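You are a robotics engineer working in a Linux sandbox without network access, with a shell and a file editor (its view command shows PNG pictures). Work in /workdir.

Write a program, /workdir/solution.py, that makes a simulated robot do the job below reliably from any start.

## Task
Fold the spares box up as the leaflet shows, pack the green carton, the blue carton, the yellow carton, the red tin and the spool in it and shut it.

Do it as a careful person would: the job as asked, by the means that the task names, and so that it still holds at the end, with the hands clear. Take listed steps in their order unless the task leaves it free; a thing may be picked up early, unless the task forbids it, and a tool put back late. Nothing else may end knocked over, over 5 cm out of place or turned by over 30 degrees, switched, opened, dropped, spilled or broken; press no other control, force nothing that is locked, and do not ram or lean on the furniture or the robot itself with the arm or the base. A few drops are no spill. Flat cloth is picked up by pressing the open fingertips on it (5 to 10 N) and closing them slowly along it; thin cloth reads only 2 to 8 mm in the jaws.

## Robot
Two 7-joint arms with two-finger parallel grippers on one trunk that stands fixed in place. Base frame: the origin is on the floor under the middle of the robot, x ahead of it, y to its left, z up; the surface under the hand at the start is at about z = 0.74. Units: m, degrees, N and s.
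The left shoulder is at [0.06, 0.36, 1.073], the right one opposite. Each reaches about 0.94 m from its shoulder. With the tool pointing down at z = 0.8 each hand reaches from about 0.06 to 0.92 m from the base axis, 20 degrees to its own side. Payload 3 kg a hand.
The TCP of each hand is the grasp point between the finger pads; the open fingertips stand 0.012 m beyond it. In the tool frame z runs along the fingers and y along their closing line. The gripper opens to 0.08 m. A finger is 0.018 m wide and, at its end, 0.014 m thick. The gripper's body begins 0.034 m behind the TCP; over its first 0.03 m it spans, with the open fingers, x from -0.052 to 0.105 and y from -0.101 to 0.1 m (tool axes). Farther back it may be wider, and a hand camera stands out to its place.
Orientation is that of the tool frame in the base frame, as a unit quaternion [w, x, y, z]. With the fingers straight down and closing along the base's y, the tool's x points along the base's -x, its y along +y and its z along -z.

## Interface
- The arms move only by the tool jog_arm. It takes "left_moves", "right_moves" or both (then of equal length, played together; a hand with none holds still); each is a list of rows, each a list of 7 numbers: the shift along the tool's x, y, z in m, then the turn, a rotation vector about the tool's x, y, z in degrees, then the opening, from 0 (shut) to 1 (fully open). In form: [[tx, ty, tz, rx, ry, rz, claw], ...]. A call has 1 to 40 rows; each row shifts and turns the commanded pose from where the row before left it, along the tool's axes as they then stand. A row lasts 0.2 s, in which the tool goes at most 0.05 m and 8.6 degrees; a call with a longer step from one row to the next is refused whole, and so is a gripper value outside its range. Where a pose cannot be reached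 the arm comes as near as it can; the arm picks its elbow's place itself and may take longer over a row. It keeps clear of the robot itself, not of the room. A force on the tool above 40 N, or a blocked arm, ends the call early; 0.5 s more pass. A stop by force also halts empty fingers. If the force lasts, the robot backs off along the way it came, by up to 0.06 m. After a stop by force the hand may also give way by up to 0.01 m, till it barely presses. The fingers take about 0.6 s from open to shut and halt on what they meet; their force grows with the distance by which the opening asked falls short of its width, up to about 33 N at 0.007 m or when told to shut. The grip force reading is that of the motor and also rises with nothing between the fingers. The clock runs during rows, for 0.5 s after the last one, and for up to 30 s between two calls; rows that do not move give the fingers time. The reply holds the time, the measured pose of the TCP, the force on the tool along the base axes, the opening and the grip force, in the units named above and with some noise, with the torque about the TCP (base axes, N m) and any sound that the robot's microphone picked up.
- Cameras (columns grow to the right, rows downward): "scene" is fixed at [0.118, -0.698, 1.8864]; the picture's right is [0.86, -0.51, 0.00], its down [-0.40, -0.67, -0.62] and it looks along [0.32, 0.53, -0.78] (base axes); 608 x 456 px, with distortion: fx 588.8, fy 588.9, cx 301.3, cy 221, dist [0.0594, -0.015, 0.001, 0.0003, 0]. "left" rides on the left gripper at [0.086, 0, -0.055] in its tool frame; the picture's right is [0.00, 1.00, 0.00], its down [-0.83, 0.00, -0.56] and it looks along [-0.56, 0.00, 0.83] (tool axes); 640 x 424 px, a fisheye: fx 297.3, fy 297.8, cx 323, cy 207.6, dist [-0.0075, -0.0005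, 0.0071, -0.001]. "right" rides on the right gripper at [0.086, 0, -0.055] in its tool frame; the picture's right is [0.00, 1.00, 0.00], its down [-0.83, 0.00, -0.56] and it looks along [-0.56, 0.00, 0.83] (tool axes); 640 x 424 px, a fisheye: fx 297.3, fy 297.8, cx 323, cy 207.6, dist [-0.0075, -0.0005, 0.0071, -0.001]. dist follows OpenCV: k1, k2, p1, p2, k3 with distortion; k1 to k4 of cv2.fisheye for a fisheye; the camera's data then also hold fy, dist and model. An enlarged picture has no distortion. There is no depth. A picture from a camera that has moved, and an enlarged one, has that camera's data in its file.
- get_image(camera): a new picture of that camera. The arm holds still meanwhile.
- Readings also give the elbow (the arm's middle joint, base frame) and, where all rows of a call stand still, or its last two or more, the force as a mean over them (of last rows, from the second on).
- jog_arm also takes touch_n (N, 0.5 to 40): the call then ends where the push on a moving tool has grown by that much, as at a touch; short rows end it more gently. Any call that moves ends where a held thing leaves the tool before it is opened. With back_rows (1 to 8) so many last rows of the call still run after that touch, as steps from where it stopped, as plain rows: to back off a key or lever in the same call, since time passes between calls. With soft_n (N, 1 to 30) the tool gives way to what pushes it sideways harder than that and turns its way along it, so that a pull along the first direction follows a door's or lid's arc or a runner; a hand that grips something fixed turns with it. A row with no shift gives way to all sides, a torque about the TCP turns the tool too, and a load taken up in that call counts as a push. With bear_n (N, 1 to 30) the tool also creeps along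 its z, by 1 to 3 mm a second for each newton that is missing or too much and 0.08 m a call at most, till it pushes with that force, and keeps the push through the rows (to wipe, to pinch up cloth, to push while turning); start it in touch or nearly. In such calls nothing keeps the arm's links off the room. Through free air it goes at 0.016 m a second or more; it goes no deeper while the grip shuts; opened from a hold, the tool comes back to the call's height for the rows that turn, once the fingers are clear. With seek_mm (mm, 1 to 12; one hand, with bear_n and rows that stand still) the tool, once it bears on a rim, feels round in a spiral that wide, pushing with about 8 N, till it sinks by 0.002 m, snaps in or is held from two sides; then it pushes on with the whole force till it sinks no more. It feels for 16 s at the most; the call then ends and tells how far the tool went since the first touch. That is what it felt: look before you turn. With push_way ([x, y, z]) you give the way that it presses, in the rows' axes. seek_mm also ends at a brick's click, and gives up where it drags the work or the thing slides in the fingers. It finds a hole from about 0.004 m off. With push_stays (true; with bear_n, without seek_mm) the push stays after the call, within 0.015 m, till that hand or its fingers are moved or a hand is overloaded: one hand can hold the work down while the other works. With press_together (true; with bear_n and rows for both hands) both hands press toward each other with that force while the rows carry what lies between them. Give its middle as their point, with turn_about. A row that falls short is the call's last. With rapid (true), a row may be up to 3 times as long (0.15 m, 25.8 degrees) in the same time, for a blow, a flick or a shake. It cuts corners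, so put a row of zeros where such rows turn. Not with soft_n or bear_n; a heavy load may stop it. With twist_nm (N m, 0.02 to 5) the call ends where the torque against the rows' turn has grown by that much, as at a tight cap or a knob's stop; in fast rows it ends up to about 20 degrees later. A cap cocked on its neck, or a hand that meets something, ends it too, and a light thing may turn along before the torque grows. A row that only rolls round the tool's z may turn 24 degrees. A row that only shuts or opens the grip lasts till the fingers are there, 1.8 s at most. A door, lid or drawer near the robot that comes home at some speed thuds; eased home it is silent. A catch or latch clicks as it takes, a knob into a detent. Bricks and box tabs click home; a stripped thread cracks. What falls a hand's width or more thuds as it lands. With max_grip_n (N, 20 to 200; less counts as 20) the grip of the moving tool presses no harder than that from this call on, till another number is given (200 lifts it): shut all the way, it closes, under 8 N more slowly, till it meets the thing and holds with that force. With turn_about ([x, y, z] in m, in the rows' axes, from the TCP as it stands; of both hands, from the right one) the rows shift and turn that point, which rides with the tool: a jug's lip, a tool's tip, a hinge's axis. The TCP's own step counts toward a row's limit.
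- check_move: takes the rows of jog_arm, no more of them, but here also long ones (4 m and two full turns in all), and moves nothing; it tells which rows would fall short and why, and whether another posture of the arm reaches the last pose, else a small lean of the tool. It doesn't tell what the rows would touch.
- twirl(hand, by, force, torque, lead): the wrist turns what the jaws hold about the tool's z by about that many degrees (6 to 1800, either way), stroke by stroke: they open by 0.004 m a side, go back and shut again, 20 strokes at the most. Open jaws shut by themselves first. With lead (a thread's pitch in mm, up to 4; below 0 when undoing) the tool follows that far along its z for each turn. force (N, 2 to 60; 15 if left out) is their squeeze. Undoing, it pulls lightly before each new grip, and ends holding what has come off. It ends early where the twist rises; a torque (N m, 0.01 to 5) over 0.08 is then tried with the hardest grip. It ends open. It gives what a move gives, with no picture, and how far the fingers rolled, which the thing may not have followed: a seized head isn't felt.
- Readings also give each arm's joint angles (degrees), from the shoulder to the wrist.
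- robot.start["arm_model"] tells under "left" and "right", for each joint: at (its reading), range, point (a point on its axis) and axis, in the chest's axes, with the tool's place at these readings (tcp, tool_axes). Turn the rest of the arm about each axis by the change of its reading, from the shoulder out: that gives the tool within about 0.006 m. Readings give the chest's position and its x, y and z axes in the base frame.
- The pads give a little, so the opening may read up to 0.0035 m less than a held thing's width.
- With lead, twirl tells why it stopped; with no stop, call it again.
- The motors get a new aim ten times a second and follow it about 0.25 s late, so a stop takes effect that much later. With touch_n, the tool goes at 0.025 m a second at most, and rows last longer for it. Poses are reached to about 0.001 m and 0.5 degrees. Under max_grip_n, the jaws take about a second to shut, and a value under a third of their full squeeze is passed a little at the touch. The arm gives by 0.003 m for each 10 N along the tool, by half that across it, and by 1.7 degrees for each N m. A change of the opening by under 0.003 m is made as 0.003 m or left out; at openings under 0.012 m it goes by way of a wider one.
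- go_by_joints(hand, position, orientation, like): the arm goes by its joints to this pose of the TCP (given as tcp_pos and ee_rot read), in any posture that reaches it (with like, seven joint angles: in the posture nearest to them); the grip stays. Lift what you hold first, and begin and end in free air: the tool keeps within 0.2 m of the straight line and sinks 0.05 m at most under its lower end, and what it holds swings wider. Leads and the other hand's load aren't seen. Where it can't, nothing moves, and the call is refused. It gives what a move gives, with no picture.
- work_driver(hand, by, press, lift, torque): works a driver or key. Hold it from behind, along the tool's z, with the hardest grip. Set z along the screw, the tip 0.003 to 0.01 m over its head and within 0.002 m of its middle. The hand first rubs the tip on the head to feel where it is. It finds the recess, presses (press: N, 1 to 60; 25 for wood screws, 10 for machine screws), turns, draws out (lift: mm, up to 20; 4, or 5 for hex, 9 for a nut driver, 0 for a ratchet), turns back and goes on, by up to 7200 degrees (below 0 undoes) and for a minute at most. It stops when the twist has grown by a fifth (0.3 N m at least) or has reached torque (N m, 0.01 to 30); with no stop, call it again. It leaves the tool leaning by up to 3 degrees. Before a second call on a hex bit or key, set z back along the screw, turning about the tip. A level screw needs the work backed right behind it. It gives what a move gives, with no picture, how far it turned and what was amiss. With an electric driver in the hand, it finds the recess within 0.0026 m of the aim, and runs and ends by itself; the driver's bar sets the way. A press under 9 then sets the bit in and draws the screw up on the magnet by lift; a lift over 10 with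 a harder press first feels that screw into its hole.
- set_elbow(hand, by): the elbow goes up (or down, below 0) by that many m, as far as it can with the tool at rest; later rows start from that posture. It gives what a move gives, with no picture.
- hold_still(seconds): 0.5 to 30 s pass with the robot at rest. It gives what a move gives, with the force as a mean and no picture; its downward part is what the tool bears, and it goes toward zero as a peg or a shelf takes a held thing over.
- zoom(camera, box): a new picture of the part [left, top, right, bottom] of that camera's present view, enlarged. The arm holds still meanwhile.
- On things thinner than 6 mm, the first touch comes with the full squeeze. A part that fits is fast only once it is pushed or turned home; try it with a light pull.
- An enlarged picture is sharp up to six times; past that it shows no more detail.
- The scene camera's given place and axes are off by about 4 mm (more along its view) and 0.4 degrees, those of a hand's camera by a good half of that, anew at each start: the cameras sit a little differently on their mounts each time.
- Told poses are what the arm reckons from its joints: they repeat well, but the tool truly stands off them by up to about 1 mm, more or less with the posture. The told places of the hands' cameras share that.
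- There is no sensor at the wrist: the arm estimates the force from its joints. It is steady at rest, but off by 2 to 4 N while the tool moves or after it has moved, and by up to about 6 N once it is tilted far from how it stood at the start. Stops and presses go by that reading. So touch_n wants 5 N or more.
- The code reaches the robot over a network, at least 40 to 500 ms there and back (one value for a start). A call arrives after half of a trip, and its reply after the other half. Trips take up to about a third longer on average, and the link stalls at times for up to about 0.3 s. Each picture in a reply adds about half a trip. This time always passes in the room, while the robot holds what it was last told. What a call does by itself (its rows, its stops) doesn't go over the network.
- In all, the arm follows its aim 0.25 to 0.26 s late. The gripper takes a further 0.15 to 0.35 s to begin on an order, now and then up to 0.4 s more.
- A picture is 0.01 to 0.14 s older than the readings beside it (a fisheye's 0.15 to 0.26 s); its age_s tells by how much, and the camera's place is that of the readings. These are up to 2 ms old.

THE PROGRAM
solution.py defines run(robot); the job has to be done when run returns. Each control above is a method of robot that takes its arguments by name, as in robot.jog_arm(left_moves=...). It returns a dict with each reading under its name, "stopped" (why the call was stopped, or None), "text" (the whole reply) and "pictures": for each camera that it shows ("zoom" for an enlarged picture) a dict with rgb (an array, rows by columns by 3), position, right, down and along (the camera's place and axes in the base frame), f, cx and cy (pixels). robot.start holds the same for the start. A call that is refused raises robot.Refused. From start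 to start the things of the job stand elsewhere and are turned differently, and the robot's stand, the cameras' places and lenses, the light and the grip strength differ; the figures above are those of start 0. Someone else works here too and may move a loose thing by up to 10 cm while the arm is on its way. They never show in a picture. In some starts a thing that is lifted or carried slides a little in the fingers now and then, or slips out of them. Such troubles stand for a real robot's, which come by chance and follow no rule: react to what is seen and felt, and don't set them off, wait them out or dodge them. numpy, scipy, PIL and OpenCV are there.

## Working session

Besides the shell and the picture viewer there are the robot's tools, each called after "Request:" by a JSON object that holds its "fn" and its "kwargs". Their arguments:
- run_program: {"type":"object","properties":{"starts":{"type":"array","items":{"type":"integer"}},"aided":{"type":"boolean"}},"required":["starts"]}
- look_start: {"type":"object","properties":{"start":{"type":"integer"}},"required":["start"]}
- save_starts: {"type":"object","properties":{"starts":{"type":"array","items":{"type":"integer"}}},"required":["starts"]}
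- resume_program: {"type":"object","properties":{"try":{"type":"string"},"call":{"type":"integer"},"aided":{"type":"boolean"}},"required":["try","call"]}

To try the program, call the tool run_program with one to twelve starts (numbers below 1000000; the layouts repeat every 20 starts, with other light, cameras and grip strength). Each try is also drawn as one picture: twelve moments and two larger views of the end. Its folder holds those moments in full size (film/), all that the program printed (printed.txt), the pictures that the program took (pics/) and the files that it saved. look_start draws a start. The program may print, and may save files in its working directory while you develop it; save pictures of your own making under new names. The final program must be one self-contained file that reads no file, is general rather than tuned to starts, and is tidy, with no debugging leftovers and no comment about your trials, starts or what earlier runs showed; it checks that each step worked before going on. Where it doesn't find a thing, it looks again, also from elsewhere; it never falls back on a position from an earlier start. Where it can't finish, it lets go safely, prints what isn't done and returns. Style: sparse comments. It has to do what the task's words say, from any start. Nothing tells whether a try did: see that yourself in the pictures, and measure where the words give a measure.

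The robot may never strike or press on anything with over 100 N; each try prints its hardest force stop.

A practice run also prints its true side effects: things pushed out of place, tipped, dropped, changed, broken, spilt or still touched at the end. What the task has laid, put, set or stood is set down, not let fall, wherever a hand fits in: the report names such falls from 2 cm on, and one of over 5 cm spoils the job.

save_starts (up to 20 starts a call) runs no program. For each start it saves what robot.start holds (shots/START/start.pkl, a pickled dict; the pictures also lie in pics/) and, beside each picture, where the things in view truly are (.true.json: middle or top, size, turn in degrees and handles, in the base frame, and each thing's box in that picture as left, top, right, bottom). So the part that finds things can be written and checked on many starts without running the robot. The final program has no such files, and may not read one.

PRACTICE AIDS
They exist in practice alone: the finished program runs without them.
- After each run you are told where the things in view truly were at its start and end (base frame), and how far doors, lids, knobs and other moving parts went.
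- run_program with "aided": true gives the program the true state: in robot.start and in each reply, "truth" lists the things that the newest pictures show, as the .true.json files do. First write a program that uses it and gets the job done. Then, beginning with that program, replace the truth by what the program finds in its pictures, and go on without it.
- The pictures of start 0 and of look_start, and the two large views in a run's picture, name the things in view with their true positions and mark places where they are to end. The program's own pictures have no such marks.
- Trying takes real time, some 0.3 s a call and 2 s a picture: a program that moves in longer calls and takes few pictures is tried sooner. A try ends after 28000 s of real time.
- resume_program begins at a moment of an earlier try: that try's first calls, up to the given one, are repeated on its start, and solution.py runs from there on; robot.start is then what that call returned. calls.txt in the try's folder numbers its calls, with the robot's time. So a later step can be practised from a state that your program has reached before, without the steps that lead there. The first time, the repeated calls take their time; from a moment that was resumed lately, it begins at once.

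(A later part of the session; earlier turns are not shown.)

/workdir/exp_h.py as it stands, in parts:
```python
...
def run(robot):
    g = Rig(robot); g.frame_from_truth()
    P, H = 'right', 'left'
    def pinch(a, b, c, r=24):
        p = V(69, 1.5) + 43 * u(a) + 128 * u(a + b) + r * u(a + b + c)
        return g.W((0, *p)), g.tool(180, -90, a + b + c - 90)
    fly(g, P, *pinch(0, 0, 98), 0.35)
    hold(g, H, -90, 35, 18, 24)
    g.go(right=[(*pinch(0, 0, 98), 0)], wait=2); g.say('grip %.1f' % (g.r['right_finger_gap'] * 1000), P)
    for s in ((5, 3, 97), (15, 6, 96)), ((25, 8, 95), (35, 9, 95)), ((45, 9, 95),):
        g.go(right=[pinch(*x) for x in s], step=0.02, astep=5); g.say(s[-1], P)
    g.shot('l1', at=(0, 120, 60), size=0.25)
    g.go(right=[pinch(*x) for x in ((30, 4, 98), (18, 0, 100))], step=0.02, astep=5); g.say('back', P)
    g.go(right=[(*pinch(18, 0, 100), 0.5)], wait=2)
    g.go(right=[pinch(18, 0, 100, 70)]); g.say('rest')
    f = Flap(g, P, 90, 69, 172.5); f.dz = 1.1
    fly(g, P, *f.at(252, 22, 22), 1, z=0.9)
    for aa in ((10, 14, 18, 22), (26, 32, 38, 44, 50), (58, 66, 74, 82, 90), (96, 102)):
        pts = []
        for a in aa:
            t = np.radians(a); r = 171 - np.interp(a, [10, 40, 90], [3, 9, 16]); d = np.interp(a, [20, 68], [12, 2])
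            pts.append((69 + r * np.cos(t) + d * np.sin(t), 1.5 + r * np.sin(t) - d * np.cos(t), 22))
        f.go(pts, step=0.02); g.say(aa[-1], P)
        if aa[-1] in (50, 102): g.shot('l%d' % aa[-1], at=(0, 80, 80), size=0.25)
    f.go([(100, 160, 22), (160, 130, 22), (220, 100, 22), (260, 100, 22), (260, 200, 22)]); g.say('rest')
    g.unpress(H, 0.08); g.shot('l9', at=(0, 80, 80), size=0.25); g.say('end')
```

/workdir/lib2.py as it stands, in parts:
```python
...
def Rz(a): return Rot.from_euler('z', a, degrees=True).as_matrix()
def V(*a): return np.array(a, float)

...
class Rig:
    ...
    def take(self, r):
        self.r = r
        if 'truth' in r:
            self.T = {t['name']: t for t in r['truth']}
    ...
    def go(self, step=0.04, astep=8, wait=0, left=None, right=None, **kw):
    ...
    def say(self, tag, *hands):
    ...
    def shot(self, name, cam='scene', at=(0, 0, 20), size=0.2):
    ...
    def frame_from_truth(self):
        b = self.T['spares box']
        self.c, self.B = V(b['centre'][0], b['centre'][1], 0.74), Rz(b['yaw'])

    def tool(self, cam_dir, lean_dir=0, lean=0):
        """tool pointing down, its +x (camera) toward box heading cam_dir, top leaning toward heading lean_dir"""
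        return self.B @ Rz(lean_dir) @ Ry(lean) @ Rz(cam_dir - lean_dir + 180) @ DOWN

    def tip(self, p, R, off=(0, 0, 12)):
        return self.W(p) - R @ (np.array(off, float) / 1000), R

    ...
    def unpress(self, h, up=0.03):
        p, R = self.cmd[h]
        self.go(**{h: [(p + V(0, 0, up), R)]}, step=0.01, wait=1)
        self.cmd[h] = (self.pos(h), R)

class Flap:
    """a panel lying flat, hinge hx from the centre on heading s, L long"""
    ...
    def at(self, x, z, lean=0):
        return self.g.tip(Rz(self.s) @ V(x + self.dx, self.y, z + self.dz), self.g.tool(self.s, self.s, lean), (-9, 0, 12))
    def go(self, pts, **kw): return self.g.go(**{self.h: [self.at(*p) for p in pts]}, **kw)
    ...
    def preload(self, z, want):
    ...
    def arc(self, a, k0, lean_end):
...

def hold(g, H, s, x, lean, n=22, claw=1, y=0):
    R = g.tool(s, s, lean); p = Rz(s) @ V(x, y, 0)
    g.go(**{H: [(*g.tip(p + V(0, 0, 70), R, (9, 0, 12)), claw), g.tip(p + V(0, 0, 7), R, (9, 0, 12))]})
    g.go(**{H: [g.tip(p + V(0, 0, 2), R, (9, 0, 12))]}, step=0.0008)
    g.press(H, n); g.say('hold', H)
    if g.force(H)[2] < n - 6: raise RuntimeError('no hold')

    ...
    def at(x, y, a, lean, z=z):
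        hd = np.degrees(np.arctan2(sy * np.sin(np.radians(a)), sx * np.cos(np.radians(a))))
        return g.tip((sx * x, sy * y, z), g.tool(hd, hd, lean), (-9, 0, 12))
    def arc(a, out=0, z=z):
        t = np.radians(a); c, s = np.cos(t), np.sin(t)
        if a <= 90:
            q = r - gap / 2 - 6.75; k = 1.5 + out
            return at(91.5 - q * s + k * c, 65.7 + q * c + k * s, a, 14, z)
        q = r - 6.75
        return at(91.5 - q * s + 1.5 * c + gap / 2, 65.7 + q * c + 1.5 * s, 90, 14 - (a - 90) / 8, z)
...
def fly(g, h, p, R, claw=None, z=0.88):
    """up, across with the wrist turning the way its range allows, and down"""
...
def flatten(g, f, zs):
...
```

Request:
{"fn": "resume_program", "kwargs": {"try": "039_start8", "call": 285, "aided": true}}

```text
start 8: the program crashed; ended at 489 s after 8 calls; force stops 0; side effects: spares is still touched; spares flap is still touched; picture: runs/041_start8/film.png
truly, at the start (base frame, m): spares box middle [0.547, 0.023, 0.741], turned -160.0 degrees; green carton middle [0.585, 0.343, 0.757], turned -111.0 degrees; spares box inside top [0.547, 0.021, 0.743], turned -160.0 degrees; blue carton middle [0.51, 0.372, 0.757], turned -111.0 degrees; yellow carton middle [0.44, 0.4, 0.756], turned -111.0 degrees; red tin middle [0.521, -0.39, 0.755], turned 104.0 degrees; spool middle [0.618, -0.365, 0.756], turned 104.0 degrees; grey spares tray middle [0.515, 0.371, 0.747], turned -111.0 degrees; spares box inner wall middle [0.5, 0.155, 0.741], turned to -0.0 degrees (shut 90.0, open 0.0); spares box wall top middle [0.508, 0.132, 0.741], turned to -0.0 degrees (shut 90.0, open 0.0); spares box lid flap middle [0.633, -0.22, 0.741], turned to 0.0 degrees (shut 90.0, open 0.0);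 spares box front wall middle [0.516, 0.108, 0.741], turned to -0.0 degrees (shut 90.0, open 0.0); spares box lid middle [0.606, -0.143, 0.741], turned to -0.0 degrees (shut 90.0, open 0.0); spares box right front ear middle [0.409, 0.073, 0.741], turned to -0.0 degrees (shut 90.0, open 0.0); spares box right lid wing middle [0.51, -0.18, 0.741], turned to 0.0 degrees (shut 90.0, open 0.0); spares box left front ear middle [0.622, 0.148, 0.741], turned to -0.0 degrees (shut 90.0, open 0.0)
truly, at the end (base frame, m): spares box middle [0.537, 0.07, 0.741], turned 155.0 degrees; spares box inside top [0.537, 0.068, 0.743], turned 155.0 degrees; blue carton middle [0.51, 0.372, 0.757], turned -111.0 degrees; red tin middle [0.521, -0.39, 0.755], turned 104.0 degrees; spool middle [0.618, -0.365, 0.756], turned 104.0 degrees; spares box lid flap middle [0.463, -0.088, 0.874], turned to 94.4 degrees (shut 90.0, open 0.0); spares box inner wall middle [0.564, 0.126, 0.763], turned to 90.1 degrees (shut 90.0, open 0.0); spares box front wall middle [0.567, 0.133, 0.763], turned to 89.3 degrees (shut 90.0, open 0.0); spares box wall top middle [0.565, 0.13, 0.785], turned to 89.0 degrees (shut 90.0, open 0.0); spares box lid middle [0.475, -0.062, 0.815], turned to 12.2 degrees (shut 90.0, open 0.0); spares box left side middle [0.62, 0.031, 0.763], turned to 89.0 degrees (shut 90.0, open 0.0); spares box right side middle [0.454, 0.109, 0.763], turned to 89.0 degrees (shut 90.0, open 0.0); spares box right lid wing middle [0.4, -0.015, 0.828], turned to 84.9 degrees (shut 90.0, open 0.0); spares box left lid wing middle [0.56, -0.09, 0.828], turned to 85.5 degrees (shut 90.0, open 0.0); spares box back wall middle [0.501, -0.008, 0.754], turned to 36.7 degrees (shut 90.0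, open 0.0); spares box left back ear middle [0.57, -0.021, 0.763], turned to 84.0 degrees (shut 90.0, open 0.0)
truly, parts that move: spares box inner wall turns from 90 (shut) to 0 (open) degrees: -0 at the start, -0 to 90.1 on the way, 90.1 at the end; spares box wall top turns from 90 (shut) to 0 (open) degrees: -0 at the start, -0 to 89 on the way, 89 at the end; spares box lid flap turns from 90 (shut) to 0 (open) degrees: 0 at the start, 0 to 102.5 on the way, 94.4 at the end; spares box front wall turns from 90 (shut) to 0 (open) degrees: -0 at the start, -0 to 89.3 on the way, 89.3 at the end; spares box lid turns from 90 (shut) to 0 (open) degrees: -0 at the start, -0 to 12.2 on the way, 12.2 at the end; spares box right front ear turns from 90 (shut) to 0 (open) degrees: -0 at the start, -0 to -0 on the way, -0 at the end; spares box right lid wing turns from 90 (shut) to 0 (open) degrees: 0 at the start, 0 to 85 on the way, 84.9 at the end; spares box left front ear turns from 90 (shut) to 0 (open) degrees: -0 at the start, -0 to -0 on the way, -0 at the end
hold t=483 | l [-1.0, -29.7, 17.8] e[0.0, 0.0, 0.0] F[7.8, 1.5, 21.6] | fl=102 iw=90 fw=89 wt=89 Ls=89 Rs=89 Lw=86 Rw=85 box[0, 0, 1] y155 t0
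grip 2.7 t=484 | r [0.9, 236.5, 25.9] e[0.9, -0.1, 0.6] F[0.2, -0.2, -0.7] | fl=98 iw=90 fw=89 wt=89 Ls=89 Rs=89 Lw=86 Rw=85 box[0, 0, 1] y155 t0
(15, 6, 96) t=486 | r [0.2, 218.8, 79.8] e[0.2, -0.4, -0.1] F[-2.6, -0.0, -4.8] | fl=95 iw=90 fw=89 wt=89 lid=9 Ls=89 Rs=89 Rw=85 Lw=86 box[0, 0, 1] y155 t0
(35, 9, 95) t=488 | r [-0.2, 178.0, 130.8] e[-0.2, -0.2, -0.0] F[-2.3, -0.7, -7.1] | fl=94 iw=90 fw=89 wt=89 lid=12 Ls=89 Rs=89 Rw=85 Lw=86 box[0, 0, 1] y155 t0
Traceback (most recent call last):
  File "solution.py", line 243, in run
    g.go(right=[pinch(*x) for x in s], step=0.02, astep=5); g.say(s[-1], P)
    ~~~~^^^^^^^^^^^^^^^^^^^^^^^^^^^^^^^^^^^^^^^^^^^^^^^^^^
  File "solution.py", line 80, in go
    raise RuntimeError([l for l in self.r['text'].split('\n') if 'reach' in l or 'joint angles' in l])
RuntimeError: ['left_joint angles: [-20.8, 47.7, 41.9, 121.4, -28.7, 26.7, -77.2]', 'right_joint angles: [-1.0, 52.9, 54.4, 95.2, -44.3, 111.7, -85.1]', 'right hand out of reach, approached as far as the arm can: row 2 (row 2: the arm would meet the other arm; short by 0.015 m and 5.0 degrees)']
```

```bash
cd /workdir; python3 - <<'E'
s=open('exp_h.py').read()
s=s.replace("((25, 8, 95), (35, 9, 95)), ((45, 9, 95),):","((22, 9, 95), (28, 10, 95)):").replace("((30, 4, 98), (18, 0, 100))","((20, 4, 98), (10, 0, 100))").replace("pinch(18, 0, 100","pinch(10, 0, 100").replace("f.at(252, 22, 22)","f.at(252, 12, 22)").replace("(10, 14, 18, 22)","(7, 10, 14, 18, 22)").replace("    g.shot('l1', at=(0, 120, 60), size=0.25)\n","")
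open('exp_h.py','w').write(s)
E
cat lib2.py exp_h.py > solution.py
```

```text
(no output)
```

Request:
{"fn": "resume_program", "kwargs": {"try": "039_start8", "call": 285, "aided": true}}

```text
start 8: the program ran to its end; ended at 511 s after 21 calls; force stops 0; side effects: none; picture: runs/042_start8/film.png
truly, at the start (base frame, m): spares box middle [0.547, 0.023, 0.741], turned -160.0 degrees; green carton middle [0.585, 0.343, 0.757], turned -111.0 degrees; spares box inside top [0.547, 0.021, 0.743], turned -160.0 degrees; blue carton middle [0.51, 0.372, 0.757], turned -111.0 degrees; yellow carton middle [0.44, 0.4, 0.756], turned -111.0 degrees; red tin middle [0.521, -0.39, 0.755], turned 104.0 degrees; spool middle [0.618, -0.365, 0.756], turned 104.0 degrees; grey spares tray middle [0.515, 0.371, 0.747], turned -111.0 degrees; spares box inner wall middle [0.5, 0.155, 0.741], turned to -0.0 degrees (shut 90.0, open 0.0); spares box wall top middle [0.508, 0.132, 0.741], turned to -0.0 degrees (shut 90.0, open 0.0); spares box lid flap middle [0.633, -0.22, 0.741], turned to 0.0 degrees (shut 90.0, open 0.0); spares box front wall middle [0.516, 0.108, 0.741], turned to -0.0 degrees (shut 90.0, open 0.0); spares box lid middle [0.606, -0.143, 0.741], turned to -0.0 degrees (shut 90.0, open 0.0); spares box right front ear middle [0.409, 0.073, 0.741], turned to -0.0 degrees (shut 90.0, open 0.0); spares box right lid wing middle [0.51, -0.18, 0.741], turned to 0.0 degrees (shut 90.0, open 0.0); spares box left front ear middle [0.622, 0.148, 0.741], turned to -0.0 degrees (shut 90.0, open 0.0)
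truly, at the end (base frame, m): spares box middle [0.538, 0.07, 0.741], turned 155.0 degrees; green carton middle [0.585, 0.343, 0.757], turned -111.0 degrees; spares box inside top [0.537, 0.068, 0.743], turned 155.0 degrees; blue carton middle [0.51, 0.372, 0.757], turned -111.0 degrees; yellow carton middle [0.44, 0.4, 0.756], turned -111.0 degrees; red tin middle [0.521, -0.39, 0.755], turned 104.0 degrees; spool middle [0.618, -0.365, 0.756], turned 104.0 degrees; spares box wall top middle [0.566, 0.13, 0.785], turned to 89.0 degrees (shut 90.0, open 0.0); spares box inner wall middle [0.564, 0.126, 0.764], turned to 90.1 degrees (shut 90.0, open 0.0); spares box front wall middle [0.567, 0.133, 0.763], turned to 89.3 degrees (shut 90.0, open 0.0); spares box right side middle [0.454, 0.109, 0.763], turned to 89.0 degrees (shut 90.0, open 0.0); spares box left side middle [0.621, 0.031, 0.763], turned to 89.0 degrees (shut 90.0, open 0.0); spares box lid flap middle [0.457, -0.102, 0.86], turned to 99.7 degrees (shut 90.0, open 0.0); spares box right back ear middle [0.448, 0.037, 0.763], turned to 84.1 degrees (shut 90.0, open 0.0); spares box left back ear middle [0.57, -0.02, 0.763], turned to 84.8 degrees (shut 90.0, open 0.0); spares box back wall middle [0.501, -0.008, 0.755], turned to 37.5 degrees (shut 90.0, open 0.0)
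truly, parts that move: spares box inner wall turns from 90 (shut) to 0 (open) degrees: -0 at the start, -0 to 90.1 on the way, 90.1 at the end; spares box wall top turns from 90 (shut) to 0 (open) degrees: -0 at the start, -0 to 89 on the way, 89 at the end; spares box lid flap turns from 90 (shut) to 0 (open) degrees: 0 at the start, 0 to 102.5 on the way, 99.7 at the end; spares box front wall turns from 90 (shut) to 0 (open) degrees: -0 at the start, -0 to 89.3 on the way, 89.3 at the end; spares box lid turns from 90 (shut) to 0 (open) degrees: -0 at the start, -0 to 15.6 on the way, 15.6 at the end; spares box right front ear turns from 90 (shut) to 0 (open) degrees: -0 at the start, -0 to -0 on the way, -0 at the end; spares box right lid wing turns from 90 (shut) to 0 (open) degrees: 0 at the start, 0 to 85 on the way, 84.9 at the end; spares box left front ear turns from 90 (shut) to 0 (open) degrees: -0 at the start, -0 to -0 on the way, -0 at the end
hold t=483 | l [-1.2, -29.9, 17.9] e[0.0, 0.0, 0.0] F[7.8, 0.1, 21.2] | fl=102 iw=90 fw=89 wt=89 Ls=89 Rs=89 Lw=86 Rw=85 box[0, 0, 1] y155 t0
grip 2.7 t=484 | r [1.1, 236.6, 25.1] e[1.1, -0.0, -0.2] F[-0.0, -0.1, -0.9] | fl=98 iw=90 fw=89 wt=89 Ls=89 Rs=89 Rw=85 Lw=86 box[0, 0, 1] y155 t0
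(15, 6, 96) t=486 | r [0.3, 218.8, 80.1] e[0.3, -0.3, 0.2] F[-2.6, -1.4, -5.4] | fl=95 iw=90 fw=89 wt=89 lid=9 Ls=89 Rs=89 Rw=85 Lw=86 box[0, 0, 1] y155 t0
(28, 10, 95) t=488 | r [0.0, 191.6, 117.7] e[0.0, 0.1, -0.3] F[-1.7, -1.8, -8.0] | fl=94 iw=90 fw=89 wt=89 lid=12 Ls=89 Rs=89 Rw=85 Lw=86 box[0, 0, 1] y155 t0
back t=489 | r [-0.1, 228.6, 54.5] e[-0.1, -0.6, 0.8] F[-2.8, -0.5, -0.7] | fl=100 iw=90 fw=89 wt=89 lid=2 Ls=89 Rs=89 Rw=85 Lw=86 box[0, 0, 1] y155 t0
rest t=493 | iw=90 fw=89 wt=89 fl=100 Ls=89 Rs=89 Lw=86 Rw=85 box[0, 0, 1] y155 t0
22 t=500 | r [-0.3, 239.8, 61.3] e[-0.3, 0.1, -0.3] F[-0.9, 4.7, 0.9] | fl=100 iw=90 fw=89 wt=89 lid=6 Ls=89 Rs=89 Lw=86 Rw=85 box[-1, 0, 1] y155 t0
50 t=501 | r [-0.5, 188.8, 128.7] e[-0.5, -0.7, -1.0] F[-0.7, 2.9, 1.0] | fl=100 iw=90 fw=89 wt=89 lid=14 Ls=89 Rs=89 Lw=86 Rw=85 box[-1, 0, 1] y155 t0
90 t=504 | r [-1.5, 83.5, 164.8] e[-1.5, -0.4, -0.6] F[1.4, 2.2, 1.1] | fl=100 iw=90 fw=89 wt=89 lid=11 Ls=89 Rs=89 bw=82 Lw=86 box[-1, 0, 1] y155 t0
102 t=505 | r [-0.4, 50.8, 161.8] e[-0.4, -0.8, -0.6] F[-1.5, 4.1, 2.3] | iw=90 fl=100 fw=89 wt=89 lid=16 Ls=89 Rs=89 bw=91 Rw=85 box[-1, 0, 1] y155 t0
rest t=508 | iw=90 fw=89 wt=89 Ls=89 Rs=89 bw=38 Lbe=85 fl=100 Rbe=84 box[-1, 0, 1] y155 t0
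end t=510 | wt=89 iw=90 fw=89 Rs=89 Ls=89 fl=100 Rbe=84 Lbe=85 bw=38 box[-1, 0, 1] y155 t0
```

```bash
cd /workdir; cp exp_h.py exp_raise.py
cat > exp_h.py <<'E'
def u(a): return V(np.cos(np.radians(a)), np.sin(np.radians(a)))
def run(robot):
    g = Rig(robot); g.frame_from_truth()
    P, H = 'right', 'left'
    f = Flap(g, P, 90, 69, 172.5); f.dz = 1.1
    fly(g, H, *g.tip((0, -76, 25), g.tool(-90, -90, 28), (-9, 0, 12)), 1)
    g.go(left=[g.tip((0, -72.5, 25), g.tool(-90, -90, 28), (-9, 0, 12))])
    def at(a, b, r=112):
        p = V(69, 1.5) + 43 * u(a) + r * u(a + b) + (1.5 + np.interp(a + b, [20, 68], [12, 0])) * u(a + b - 90)
        return p[0], p[1] - 1.1, np.interp(a + b, [120, 170], [22, 8])
    f.go([(260, 100, 22), at(30, 0, 135), at(36, 4, 122)])
    for ss in ((45, 6, 120), (55, 9, 116), (70, 11), (82, 12), (88, 20)), ((89, 30), (89, 40), (89, 50)), ((89, 58),):
        f.go([at(*s) for s in ss], step=0.02); g.say(ss[-1], P, H)
    g.shot('c1', at=(0, 0, 60), size=0.2)
    g.go(left=[g.tip((0, -130, 60), g.tool(-90, -90, 28), (-9, 0, 12))], wait=2); g.say('free', P)
    for b in (66, 72, 77, 82, 87, 91):
        f.go([at(89, b)], step=0.006, wait=1); g.say(b, P)
    g.shot('c2', at=(0, 0, 60), size=0.2)
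    x, z, l = at(89, 91)
    f.go([(x, z + 20, l)], step=0.003); g.say('up', P)
    f.go([(x, z + 120, l)]); fly(g, P, V(0.5, -0.1, 1.0), g.tool(90))
    g.shot('c3', at=(0, 0, 60), size=0.2); g.say('end')
E
cat lib2.py exp_h.py > solution.py; tail -1 runs/042_start8/calls.txt
```

```text
306 510.6 s zoom
```

Request:
{"fn": "resume_program", "kwargs": {"try": "042_start8", "call": 306, "aided": true}}

```text
start 8: the program crashed; ended at 521 s after 7 calls; force stops 1, the hardest at 42 N; side effects: spares front is still touched; spares back is still touched; spares lid is still touched; spares flap is still touched; picture: runs/043_start8/film.png
truly, at the start (base frame, m): spares box middle [0.547, 0.023, 0.741], turned -160.0 degrees; green carton middle [0.585, 0.343, 0.757], turned -111.0 degrees; spares box inside top [0.547, 0.021, 0.743], turned -160.0 degrees; blue carton middle [0.51, 0.372, 0.757], turned -111.0 degrees; yellow carton middle [0.44, 0.4, 0.756], turned -111.0 degrees; red tin middle [0.521, -0.39, 0.755], turned 104.0 degrees; spool middle [0.618, -0.365, 0.756], turned 104.0 degrees; grey spares tray middle [0.515, 0.371, 0.747], turned -111.0 degrees; spares box inner wall middle [0.5, 0.155, 0.741], turned to -0.0 degrees (shut 90.0, open 0.0); spares box wall top middle [0.508, 0.132, 0.741], turned to -0.0 degrees (shut 90.0, open 0.0); spares box lid flap middle [0.633, -0.22, 0.741], turned to 0.0 degrees (shut 90.0, open 0.0); spares box front wall middle [0.516, 0.108, 0.741], turned to -0.0 degrees (shut 90.0, open 0.0); spares box lid middle [0.606, -0.143, 0.741], turned to -0.0 degrees (shut 90.0, open 0.0); spares box right front ear middle [0.409, 0.073, 0.741], turned to -0.0 degrees (shut 90.0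, open 0.0); spares box right lid wing middle [0.51, -0.18, 0.741], turned to 0.0 degrees (shut 90.0, open 0.0); spares box left front ear middle [0.622, 0.148, 0.741], turned to -0.0 degrees (shut 90.0, open 0.0)
truly, at the end (base frame, m): spares box middle [0.545, 0.084, 0.791], turned 156.0 degrees; spares box inside top [0.545, 0.084, 0.793], turned 156.0 degrees; blue carton middle [0.51, 0.372, 0.757], turned -111.0 degrees; yellow carton middle [0.44, 0.4, 0.756], turned -111.0 degrees; red tin middle [0.521, -0.39, 0.755], turned 104.0 degrees; spool middle [0.618, -0.365, 0.756], turned 104.0 degrees; spares box wall top middle [0.576, 0.153, 0.774], turned to 88.8 degrees (shut 90.0, open 0.0); spares box front wall middle [0.571, 0.142, 0.756], turned to 90.6 degrees (shut 90.0, open 0.0); spares box back wall middle [0.532, 0.055, 0.856], turned to 90.0 degrees (shut 90.0, open 0.0); spares box inner wall middle [0.569, 0.137, 0.761], turned to 90.2 degrees (shut 90.0, open 0.0); spares box lid middle [0.553, 0.1, 0.925], turned to -14.6 degrees (shut 90.0, open 0.0); spares box right back ear middle [0.472, 0.085, 0.854], turned to 89.6 degrees (shut 90.0, open 0.0); spares box left back ear middle [0.595, 0.029, 0.854], turned to 89.6 degrees (shut 90.0, open 0.0); spares box left lid wing middle [0.639, 0.077, 0.919], turned to 85.5 degrees (shut 90.0, open 0.0); spares box lid flap middle [0.57, 0.138, 0.964], turned to 121.8 degrees (shut 90.0, open 0.0); spares box left side middle [0.635, 0.061, 0.806], turned to 89.0 degrees (shut 90.0, open 0.0)
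truly, parts that move: spares box inner wall turns from 90 (shut) to 0 (open) degrees: -0 at the start, -0 to 90.2 on the way, 90.2 at the end; spares box wall top turns from 90 (shut) to 0 (open) degrees: -0 at the start, -0 to 89 on the way, 88.8 at the end; spares box lid flap turns from 90 (shut) to 0 (open) degrees: 0 at the start, 0 to 121.8 on the way, 121.8 at the end; spares box front wall turns from 90 (shut) to 0 (open) degrees: -0 at the start, -0 to 90.6 on the way, 90.6 at the end; spares box lid turns from 90 (shut) to 0 (open) degrees: -0 at the start, -14.6 to 15.6 on the way, -14.6 at the end; spares box right front ear turns from 90 (shut) to 0 (open) degrees: -0 at the start, -0 to -0 on the way, -0 at the end; spares box right lid wing turns from 90 (shut) to 0 (open) degrees: 0 at the start, 0 to 85 on the way, 84.3 at the end; spares box left front ear turns from 90 (shut) to 0 (open) degrees: -0 at the start, -0 to -0 on the way, -0 at the end
(88, 20) t=519 | r [0.9, 50.1, 158.8] e[0.9, -0.1, -0.4] F[1.7, 3.0, -0.2] | l [0.0, -85.7, 31.9] e[0.0, 0.4, 0.5] F[-1.7, -0.4, -1.8] | wt=89 fw=89 iw=90 bw=60 lid=3 Rbe=87 Lbe=87 Rw=85 Lw=86 box[1, 0, 58] y155 t46
STOPPED t=521 | l [0.0, -100.8, 24.4] e[0.0, -14.8, -7.0] F[-0.9, -2.7, -2.4] | r [-1.1, 13.2, 141.9] e[-1.1, 14.9, 13.9] F[-0.8, 6.4, 3.5] | wt=89 fw=91 bw=90 iw=90 lid=-14 Rbe=90 Lbe=90 Rw=84 Lw=86 box[0, -16, 51] y156 t47 STOP stopped in row 4 (right hand): the force on the tool passed its limit at 42 N (the readings are from after the stop); the commanded pose is now the measured one // the left forearm leant on something, up to 6 N
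Traceback (most recent call last):
  File "solution.py", line 244, in run
    f.go([at(*s) for s in ss], step=0.02); g.say(ss[-1], P, H)
    ~~~~^^^^^^^^^^^^^^^^^^^^^^^^^^^^^^^^^
  File "solution.py", line 142, in go
    def go(self, pts, **kw): return self.g.go(**{self.h: [self.at(*p) for p in pts]}, **kw)
                                    ~~~~~~~~~^^^^^^^^^^^^^^^^^^^^^^^^^^^^^^^^^^^^^^^^^^^^^^
  File "solution.py", line 83, in go
    self.say('STOPPED', 'left', 'right'); self.shot('stop'); raise RuntimeError('stop')
                                                             ^^^^^^^^^^^^^^^^^^^^^^^^^^
RuntimeError: stop
```

```bash
cd /workdir
python3 - <<'E'
s=open('lib2.py').read()
s=s.replace("def hold(g, H, s, x, lean, n=22, claw=1, y=0):\n    R = g.tool(s, s, lean); p = Rz(s) @ V(x, y, 0)","def hold(g, H, s, x, lean, n=22, claw=1, y=0, z=0):\n    R = g.tool(s, s, lean); p = Rz(s) @ V(x, y, z)")
open('lib2.py','w').write(s)
s=open('exp_h.py').read()
a=s.index("    fly(g, H,"); b=s.index("    def at(")
s=s[:a]+"    hold(g, H, -90, 64, 25, 26, z=44)\n"+s[b:]
s=s.replace("((45, 6, 120), (55, 9, 116), (70, 11), (82, 12), (88, 20)), ((89, 30), (89, 40), (89, 50)), ((89, 58),)","((45, 6, 120), (55, 9, 118)), ((70, 11, 116), (82, 12, 112)), ((88, 20, 106),), ((89, 30, 100), (89, 40, 95)), ((89, 50, 92),)")
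s=s.replace("def at(a, b, r=112)","def at(a, b, r=92)").replace("    g.go(left=[g.tip((0, -130","    g.go(left=[(g.cmd[H][0] + V(0, 0, 0.012), g.cmd[H][1]), g.tip((0, -130").replace("(66, 72,","(58, 66, 72,").replace("(0, -130, 60)","(0, -130, 70)")
open('exp_h.py','w').write(s)
E
cat lib2.py exp_h.py > solution.py
```

```text
(no output)
```

Request:
{"fn": "resume_program", "kwargs": {"try": "042_start8", "call": 306, "aided": true}}

```text
start 8: the program ran to its end; ended at 542 s after 24 calls; force stops 0; side effects: none; picture: runs/044_start8/film.png
truly, at the start (base frame, m): spares box middle [0.547, 0.023, 0.741], turned -160.0 degrees; green carton middle [0.585, 0.343, 0.757], turned -111.0 degrees; spares box inside top [0.547, 0.021, 0.743], turned -160.0 degrees; blue carton middle [0.51, 0.372, 0.757], turned -111.0 degrees; yellow carton middle [0.44, 0.4, 0.756], turned -111.0 degrees; red tin middle [0.521, -0.39, 0.755], turned 104.0 degrees; spool middle [0.618, -0.365, 0.756], turned 104.0 degrees; grey spares tray middle [0.515, 0.371, 0.747], turned -111.0 degrees; spares box inner wall middle [0.5, 0.155, 0.741], turned to -0.0 degrees (shut 90.0, open 0.0); spares box wall top middle [0.508, 0.132, 0.741], turned to -0.0 degrees (shut 90.0, open 0.0); spares box lid flap middle [0.633, -0.22, 0.741], turned to 0.0 degrees (shut 90.0, open 0.0); spares box front wall middle [0.516, 0.108, 0.741], turned to -0.0 degrees (shut 90.0, open 0.0); spares box lid middle [0.606, -0.143, 0.741], turned to -0.0 degrees (shut 90.0, open 0.0); spares box right front ear middle [0.409, 0.073, 0.741], turned to -0.0 degrees (shut 90.0, open 0.0); spares box right lid wing middle [0.51, -0.18, 0.741], turned to 0.0 degrees (shut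 90.0, open 0.0); spares box left front ear middle [0.622, 0.148, 0.741], turned to -0.0 degrees (shut 90.0, open 0.0)
truly, at the end (base frame, m): spares box middle [0.556, 0.108, 0.741], turned 155.0 degrees; green carton middle [0.585, 0.343, 0.757], turned -111.0 degrees; spares box inside top [0.555, 0.106, 0.743], turned 155.0 degrees; blue carton middle [0.51, 0.372, 0.757], turned -111.0 degrees; yellow carton middle [0.44, 0.4, 0.756], turned -111.0 degrees; red tin middle [0.521, -0.39, 0.755], turned 104.0 degrees; spool middle [0.618, -0.365, 0.756], turned 104.0 degrees; spares box wall top middle [0.584, 0.167, 0.784], turned to 91.1 degrees (shut 90.0, open 0.0); spares box front wall middle [0.585, 0.17, 0.763], turned to 89.3 degrees (shut 90.0, open 0.0); spares box left front ear middle [0.642, 0.14, 0.763], turned to 89.5 degrees (shut 90.0, open 0.0); spares box right side middle [0.473, 0.147, 0.763], turned to 89.4 degrees (shut 90.0, open 0.0); spares box left side middle [0.639, 0.069, 0.763], turned to 89.4 degrees (shut 90.0, open 0.0); spares box lid flap middle [0.532, 0.057, 0.895], turned to 99.6 degrees (shut 90.0, open 0.0); spares box right back ear middle [0.466, 0.075, 0.763], turned to 86.3 degrees (shut 90.0, open 0.0); spares box left back ear middle [0.588, 0.018, 0.763], turned to 86.3 degrees (shut 90.0, open 0.0); spares box lid middle [0.52, 0.031, 0.838], turned to 49.5 degrees (shut 90.0, open 0.0)
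truly, parts that move: spares box inner wall turns from 90 (shut) to 0 (open) degrees: -0 at the start, -0 to 90.1 on the way, 88 at the end; spares box wall top turns from 90 (shut) to 0 (open) degrees: -0 at the start, -0 to 91.1 on the way, 91.1 at the end; spares box lid flap turns from 90 (shut) to 0 (open) degrees: 0 at the start, 0 to 99.7 on the way, 99.6 at the end; spares box front wall turns from 90 (shut) to 0 (open) degrees: -0 at the start, -0 to 89.6 on the way, 89.3 at the end; spares box lid turns from 90 (shut) to 0 (open) degrees: -0 at the start, -0 to 92.4 on the way, 49.5 at the end; spares box right front ear turns from 90 (shut) to 0 (open) degrees: -0 at the start, -0 to -0 on the way, -0 at the end; spares box right lid wing turns from 90 (shut) to 0 (open) degrees: 0 at the start, 0 to 87.5 on the way, 85 at the end; spares box left front ear turns from 90 (shut) to 0 (open) degrees: -0 at the start, -0 to 89.5 on the way, 89.5 at the end
[0.9, 160.2, 150.1] e[0.9, -0.3, 0.7] F[0.5, 2.4, -0.9] | l [-1.0, -61.7, 61.1] e[-0.4, -0.4, -0.1] F[7.9, 0.6, 25.5] | wt=91 fl=100 iw=88 fw=89 lid=4 Rw=85 Lw=86 Ls=89 Rs=89 box[0, 0, 2] y155 t1
(82, 12, 112) t=521 | r [0.8, 81.1, 163.9] e[0.8, -0.4, 0.2] F[-1.0, 2.2, 0.4] | l [-1.1, -62.4, 61.2] e[-0.5, -1.1, 0.0] F[6.6, -0.7, 24.5] | wt=91 fl=100 iw=88 fw=89 lid=7 Rw=85 Lw=86 Ls=89 Rs=89 box[0, 0, 3] y155 t2
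(88, 20, 106) t=522 | r [0.4, 52.6, 153.4] e[0.4, 0.6, -0.1] F[-0.2, 4.0, 2.1] | l [-1.3, -62.6, 61.2] e[-0.6, -1.3, 0.0] F[6.5, -1.2, 24.7] | wt=91 iw=88 fw=90 fl=100 lid=14 Rw=85 Lw=86 Ls=89 Rs=89 box[-1, 0, 4] y155 t2
(89, 40, 95) t=523 | r [0.3, 24.1, 127.6] e[0.3, 0.5, 0.0] F[-1.4, 1.8, 2.1] | l [-1.6, -60.9, 61.1] e[-1.0, 0.4, -0.1] F[6.4, 1.6, 25.8] | wt=91 lid=38 iw=88 fw=89 fl=100 Rw=85 Lw=86 bw=91 Ls=89 box[-1, 0, 2] y155 t0
(89, 50, 92) t=524 | r [0.6, 13.9, 114.9] e[0.6, 0.5, 0.0] F[1.5, 1.1, 3.3] | l [-1.6, -60.9, 61.1] e[-1.0, 0.4, -0.1] F[7.1, 1.6, 27.3] | wt=91 lid=48 iw=88 fw=89 fl=100 Rw=86 Lw=86 bw=91 Ls=89 box[-1, 0, 2] y155 t0
free t=526 | r [0.3, 13.3, 114.6] e[0.3, -0.1, -0.3] F[-0.1, 1.5, 2.6] | lid=48 fl=100 wt=91 fw=89 iw=88 Rw=86 Lw=86 bw=91 Rbe=90 box[-1, -2, 1] y155 t0
58 t=528 | r [0.5, 5.8, 105.1] e[0.5, 0.6, -0.1] F[0.7, 2.2, 1.8] | lid=55 fl=100 wt=91 fw=89 iw=88 Rw=87 Lw=87 bw=91 Rbe=90 box[-1, -4, 1] y155 t0
66 t=529 | r [0.2, -1.2, 94.5] e[0.2, 0.4, -0.1] F[-0.3, 1.6, 3.4] | lid=63 fl=100 wt=91 fw=89 iw=88 Rw=87 Lw=87 bw=91 Rbe=90 box[-1, -5, 1] y155 t0
72 t=530 | r [0.3, -5.3, 85.4] e[0.3, 0.4, -0.6] F[-0.3, 1.5, 2.2] | lid=70 fl=100 wt=91 fw=89 iw=88 bw=91 Rw=87 Lw=87 Rs=89 box[0, -4, 1] y155 t0
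77 t=531 | r [0.3, -8.0, 78.1] e[0.3, 0.3, -0.5] F[0.9, 1.9, 2.7] | lid=76 fl=100 wt=91 iw=88 fw=89 bw=91 Rw=87 Lw=87 Rs=89 box[-1, -6, 1] y155 t0
82 t=533 | r [0.5, -9.9, 70.5] e[0.5, 0.4, -0.5] F[0.4, 1.7, 2.8] | lid=81 fl=100 wt=91 iw=88 fw=89 bw=90 Rw=87 Lw=87 Rs=89 box[0, -5, 1] y155 t0
87 t=534 | r [0.2, -11.1, 62.6] e[0.2, 0.2, -0.4] F[0.5, 1.6, 2.8] | lid=88 fl=100 wt=91 iw=88 fw=89 bw=91 Rw=87 Lw=87 Rs=89 box[-1, -6, 1] y155 t0
91 t=535 | r [0.3, -11.1, 56.8] e[0.3, 0.6, 0.2] F[-1.1, -1.5, 4.7] | lid=92 fl=100 wt=91 iw=88 fw=89 bw=91 Rw=88 Lw=88 Rs=89 box[-1, -6, 1] y155 t0
up t=538 | r [0.5, -11.6, 76.2] e[0.5, 0.1, -0.4] F[-0.3, 0.9, -1.2] | lid=81 fl=100 wt=91 fw=89 iw=88 bw=87 Rw=87 Lw=87 Rs=89 box[0, -9, 1] y154 t0
end t=542 | wt=91 fw=89 iw=88 Lfe=90 Rs=89 Ls=89 fl=100 Rbe=86 Lbe=86 box[0, -42, 1] y155 t0
```

```bash
cd /workdir; cp exp_h.py exp_close1.py
cat > exp_h.py <<'E'
def u(a): return V(np.cos(np.radians(a)), np.sin(np.radians(a)))
def run(robot):
    g = Rig(robot); g.frame_from_truth()
    g.unpress('left', 0.08)
    fly(g, 'left', *g.tip((0, -50, 130), g.tool(-90)))
    fly(g, 'right', *g.tip((-120, 188, 130), g.tool(180, 180, 15)), 0.35)
    for P, H, s in (('left', 'right', 0), ('right', 'left', 180)):
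        y = 188 if s == 0 else -188
        f = Flap(g, P, s, 86.5, 34.3, y); f.dz = 1.1
        fly(g, P, *f.at(104, 27, 15), 0.35)
        hold(g, H, s + 180, 60, 20, 22, claw=0.35, y=-y)
        flatten(g, f, ())
        f.go([(104, 80, 15)]); g.unpress(H, 0.08)
    fly(g, 'left', *g.tip((150, 60, 130), g.tool(-30)))
    fly(g, 'left', *g.tip((0, -30, 130), g.tool(-90)))
    P, H = 'right', 'left'
    f = Flap(g, P, 90, 240, 34); f.dz = 1.1
    fly(g, P, *f.at(282, 5), 1)
    hold(g, H, -90, -150, 20, 26)
    k, F = f.preload(2.5, 12)
    f.go([(f.hx + k - 5 * t + f.L * np.cos(t), 2.5 + f.L * np.sin(t)) for t in np.radians(np.linspace(0, 32, 5)[1:])]); g.say('p1', P)
    f.go([(284, 14), (284, 4)]); g.say('rest')
    k, _ = f.preload(2.2, 7); f.dx += k + 4
    f.go([f.arc(a, 4, 25) for a in range(18, 118, 9)], step=0.008); g.say('117', P)
    f.go([f.arc(a, 4, 25) for a in (100, 80, 60)] + [(275, 12, 15)], step=0.015, wait=1); g.say('rest')
    g.unpress(H, 0.08)
    hold(g, H, -90, 35, 18, 24)
    pts = []
    for a, b, c in ((0, 0, 55), (0, 0, 65), (4, 3, 72), (10, 6, 75), (18, 9, 78), (26, 11, 78)):
        p = V(69, 1.5) + 43 * u(a) + 128 * u(a + b) + 10 * u(a + b + c) + 1.5 * u(a + b + c - 90)
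        pts.append((*p, 15))
    f.go(pts, step=0.015); g.say('lift', P); g.shot('l1', at=(0, 150, 60), size=0.2)
E
cat lib2.py exp_h.py > solution.py
```

```text
(no output)
```

Request:
{"fn": "resume_program", "kwargs": {"try": "034_start8", "call": 223, "aided": true}}

```text
start 8: the program ran to its end; ended at 448 s after 41 calls; force stops 0; side effects: spares is still touched; spares flap is still touched; picture: runs/045_start8/film.png
truly, at the start (base frame, m): spares box middle [0.547, 0.023, 0.741], turned -160.0 degrees; green carton middle [0.585, 0.343, 0.757], turned -111.0 degrees; spares box inside top [0.547, 0.021, 0.743], turned -160.0 degrees; blue carton middle [0.51, 0.372, 0.757], turned -111.0 degrees; yellow carton middle [0.44, 0.4, 0.756], turned -111.0 degrees; red tin middle [0.521, -0.39, 0.755], turned 104.0 degrees; spool middle [0.618, -0.365, 0.756], turned 104.0 degrees; grey spares tray middle [0.515, 0.371, 0.747], turned -111.0 degrees; spares box inner wall middle [0.5, 0.155, 0.741], turned to -0.0 degrees (shut 90.0, open 0.0); spares box wall top middle [0.508, 0.132, 0.741], turned to -0.0 degrees (shut 90.0, open 0.0); spares box lid flap middle [0.633, -0.22, 0.741], turned to 0.0 degrees (shut 90.0, open 0.0); spares box front wall middle [0.516, 0.108, 0.741], turned to -0.0 degrees (shut 90.0, open 0.0); spares box lid middle [0.606, -0.143, 0.741], turned to -0.0 degrees (shut 90.0, open 0.0); spares box right front ear middle [0.409, 0.073, 0.741], turned to -0.0 degrees (shut 90.0, open 0.0); spares box right lid wing middle [0.51, -0.18, 0.741], turned to 0.0 degrees (shut 90.0, open 0.0); spares box left front ear middle [0.622, 0.148, 0.741], turned to -0.0 degrees (shut 90.0, open 0.0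)
truly, at the end (base frame, m): spares box middle [0.536, 0.07, 0.741], turned 155.0 degrees; green carton middle [0.585, 0.343, 0.757], turned -111.0 degrees; spares box inside top [0.535, 0.068, 0.743], turned 155.0 degrees; blue carton middle [0.51, 0.372, 0.757], turned -111.0 degrees; yellow carton middle [0.44, 0.4, 0.756], turned -111.0 degrees; red tin middle [0.521, -0.39, 0.755], turned 104.0 degrees; spool middle [0.618, -0.365, 0.756], turned 104.0 degrees; spares box lid flap middle [0.448, -0.119, 0.847], turned to 71.0 degrees (shut 90.0, open 0.0); spares box inner wall middle [0.562, 0.126, 0.764], turned to 90.6 degrees (shut 90.0, open 0.0); spares box front wall middle [0.565, 0.133, 0.763], turned to 89.3 degrees (shut 90.0, open 0.0); spares box wall top middle [0.564, 0.13, 0.785], turned to 88.5 degrees (shut 90.0, open 0.0); spares box left front ear middle [0.622, 0.102, 0.763], turned to 89.5 degrees (shut 90.0, open 0.0); spares box right front ear middle [0.505, 0.157, 0.763], turned to 89.5 degrees (shut 90.0, open 0.0); spares box lid middle [0.467, -0.077, 0.793], turned to 18.8 degrees (shut 90.0, open 0.0); spares box left side middle [0.619, 0.031, 0.763], turned to 89.0 degrees (shut 90.0, open 0.0); spares box right side middle [0.452, 0.109, 0.763], turned to 89.0 degrees (shut 90.0, open 0.0)
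truly, parts that move: spares box inner wall turns from 90 (shut) to 0 (open) degrees: -0 at the start, -0 to 108.2 on the way, 90.6 at the end; spares box wall top turns from 90 (shut) to 0 (open) degrees: -0 at the start, -0.4 to 98.4 on the way, 88.5 at the end; spares box lid flap turns from 90 (shut) to 0 (open) degrees: 0 at the start, 0 to 110.4 on the way, 71 at the end; spares box front wall turns from 90 (shut) to 0 (open) degrees: -0 at the start, -0.1 to 93.9 on the way, 89.3 at the end; spares box lid turns from 90 (shut) to 0 (open) degrees: -0 at the start, -0.1 to 18.8 on the way, 18.8 at the end; spares box right front ear turns from 90 (shut) to 0 (open) degrees: -0 at the start, -22.8 to 161.2 on the way, 89.5 at the end; spares box right lid wing turns from 90 (shut) to 0 (open) degrees: 0 at the start, 0 to 166.9 on the way, 84.8 at the end; spares box left front ear turns from 90 (shut) to 0 (open) degrees: -0 at the start, -16.2 to 165.1 on the way, 89.5 at the end
hold t=384 | r [-55.8, 187.8, 17.8] e[0.0, 0.0, 0.0] F[4.5, 6.1, 20.4] | Rw=73 Lw=72 Lbe=84 Rbe=83 Rs=89 Ls=89 box[0, 0, 2] y155 t0
170 t=386 | l [69.7, 188.7, 22.2] e[0.8, 0.7, 1.4] F[1.4, 0.6, 3.3] | Rw=167 Lw=72 Rbe=83 Lbe=84 Rs=89 Ls=89 box[0, -1, 2] y155 t0
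rest t=388 | Rw=85 Lw=72 Lbe=84 Rbe=83 Rs=89 Ls=89 box[0, -1, 2] y155 t0
hold t=398 | l [56.0, 188.7, 18.1] e[0.0, 0.0, 0.0] F[5.4, -4.8, 20.1] | Lw=72 Rw=85 Rbe=83 Lbe=84 Ls=89 Rs=89 box[0, 0, 2] y155 t0
170 t=400 | r [-70.0, 187.4, 22.4] e[-1.2, -0.6, 1.6] F[-4.4, 0.6, 1.4] | Lw=167 Rw=85 Rbe=83 Lbe=84 Ls=89 Rs=89 box[0, 0, 2] y155 t0
rest t=402 | Lw=86 Rw=85 Rbe=83 Lbe=84 Ls=89 Rs=89 box[0, 0, 2] y155 t0
hold t=420 | l [0.3, 155.5, 17.8] e[0.0, 0.0, 0.0] F[8.0, -2.8, 23.3] | Lw=86 Rw=85 Rbe=83 Lbe=84 Ls=89 Rs=89 box[0, 0, 1] y155 t0
  preload 1 -5.1 12.1
p1 t=427 | r [-0.8, 275.3, 33.3] e[-0.8, 5.3, -0.3] F[-2.1, 16.4, 0.0] | fl=32 Lw=86 Rw=85 Rbe=83 Lbe=84 Ls=89 Rs=89 box[-1, -2, 2] y155 t0
rest t=428 | fl=10 Lw=86 Rw=85 Rbe=83 Lbe=84 Ls=89 Rs=89 box[-1, -2, 2] y155 t0
  preload 0 -4 5.7
117 t=435 | r [-0.8, 243.7, 33.2] e[-0.8, 1.5, 0.6] F[0.2, 5.9, 1.9] | fl=110 Lw=86 Rw=85 Rbe=83 Lbe=84 Ls=89 Rs=89 box[-1, -2, 2] y155 t0
rest t=437 | fl=55 Lw=86 Rw=85 Rbe=83 Lbe=84 Ls=89 Rs=89 box[-1, -2, 2] y155 t0
hold t=445 | l [-1.0, -29.8, 17.8] e[0.0, 0.0, 0.0] F[4.6, 1.8, 21.6] | iw=91 fl=55 fw=89 wt=88 Lfe=90 Rfe=90 Ls=89 Rs=89 box[0, -1, 1] y155 t0
lift t=448 | r [-0.2, 219.4, 117.7] e[-0.2, 0.6, 0.3] F[-0.2, 4.2, 0.7] | fl=71 iw=91 fw=89 wt=88 Lfe=90 Rfe=90 lid=19 Ls=89 Rs=89 box[-1, -2, 1] y155 t0
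```

```bash
cd /workdir; cp exp_h.py exp_wf.py
cat > exp_h.py <<'E'
def u(a): return V(np.cos(np.radians(a)), np.sin(np.radians(a)))
def run(robot):
    g = Rig(robot); g.frame_from_truth()
    P, H = 'right', 'left'
    f = Flap(g, P, 90, 69, 172.5); f.dz = 1.1
    f.go([(240, 80, 18), (265, 45, 22), (265, 10, 22)], wait=2); g.say('rest')
    for aa in ((6, 10, 14, 18, 22), (26, 32, 38, 44, 50), (58, 66, 74, 82, 90), (96, 102)):
        pts = []
        for a in aa:
            t = np.radians(a); r = 171 - np.interp(a, [10, 40, 90], [3, 9, 16]); d = np.interp(a, [6, 20, 68], [8, 12, 2])
            pts.append((69 + r * np.cos(t) + d * np.sin(t), 1.5 + r * np.sin(t) - d * np.cos(t), 22))
        f.go(pts, step=0.02); g.say(aa[-1], P)
    f.go([(100, 160, 22), (160, 130, 22), (220, 100, 22), (260, 100, 22)]); g.say('rest')
    g.unpress(H, 0.08); g.shot('l9', at=(0, 80, 80), size=0.25); g.frame_from_truth(); g.say('end')
    hold(g, H, -90, 64, 25, 26, z=44)
    def at(a, b, r):
        p = V(69, 1.5) + 43 * u(a) + r * u(a + b) + (1.5 + np.interp(a + b, [20, 68], [12, 0])) * u(a + b - 90)
        return p[0], p[1] - 1.1, 22
    f.go([at(30, 0, 135), at(36, 4, 122)])
    for ss in ((45, 6, 120), (55, 9, 118), (70, 11, 116), (82, 12, 112), (88, 20, 104)), ((89, 30, 92), (89, 40, 80)):
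        f.go([at(*s) for s in ss], step=0.02); g.say(ss[-1], P, H)
    R = g.tool(-90, -90, 8)
    g.go(left=[(g.cmd[H][0] + V(0, 0, 0.012), g.cmd[H][1]), g.tip((0, -105, 60), g.tool(-90, -90, 25), (-9, 0, 12))]); g.say('free', P)
    f.go([at(89, 50, 70), at(89, 60, 62), at(89, 68, 58)], step=0.008, wait=1); g.say('22', P); g.shot('c1', at=(0, 0, 60), size=0.15)
    g.go(left=[g.tip((0, -100, 52), R, (-9, 0, 12))])
    for y in (-80, -70, -63, -57):
        g.go(left=[g.tip((0, y, 52), R, (-9, 0, 12))], step=0.004, wait=1); g.say(y, P, H)
    g.shot('c2', at=(0, 0, 60), size=0.15)
    for b in (74, 80):
        f.go([at(89, b, 58)], step=0.003, wait=1); g.say(b, P, H)
    g.go(left=[g.tip((0, -90, 55), R, (-9, 0, 12)), g.tip((0, -170, 120), R, (-9, 0, 12))]); g.say('away', P)
    f.go([at(89, 86, 58), at(89, 93, 58)], step=0.003, wait=1); g.say(93, P)
    x, z, l = at(89, 91, 58)
    f.go([(x, z + 20, l)], step=0.003); g.say('up', P)
    f.go([(x, z + 120, l)]); fly(g, P, V(0.5, -0.1, 1.0), g.tool(90))
    g.shot('c3', at=(0, 0, 60), size=0.15); g.say('end')
    for i in range(2):
        g.take(robot.hold_still(seconds=30)); g.say('later')
E
cat lib2.py exp_h.py > solution.py; tail -1 runs/045_start8/calls.txt
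```

```text
264 448.0 s zoom
```

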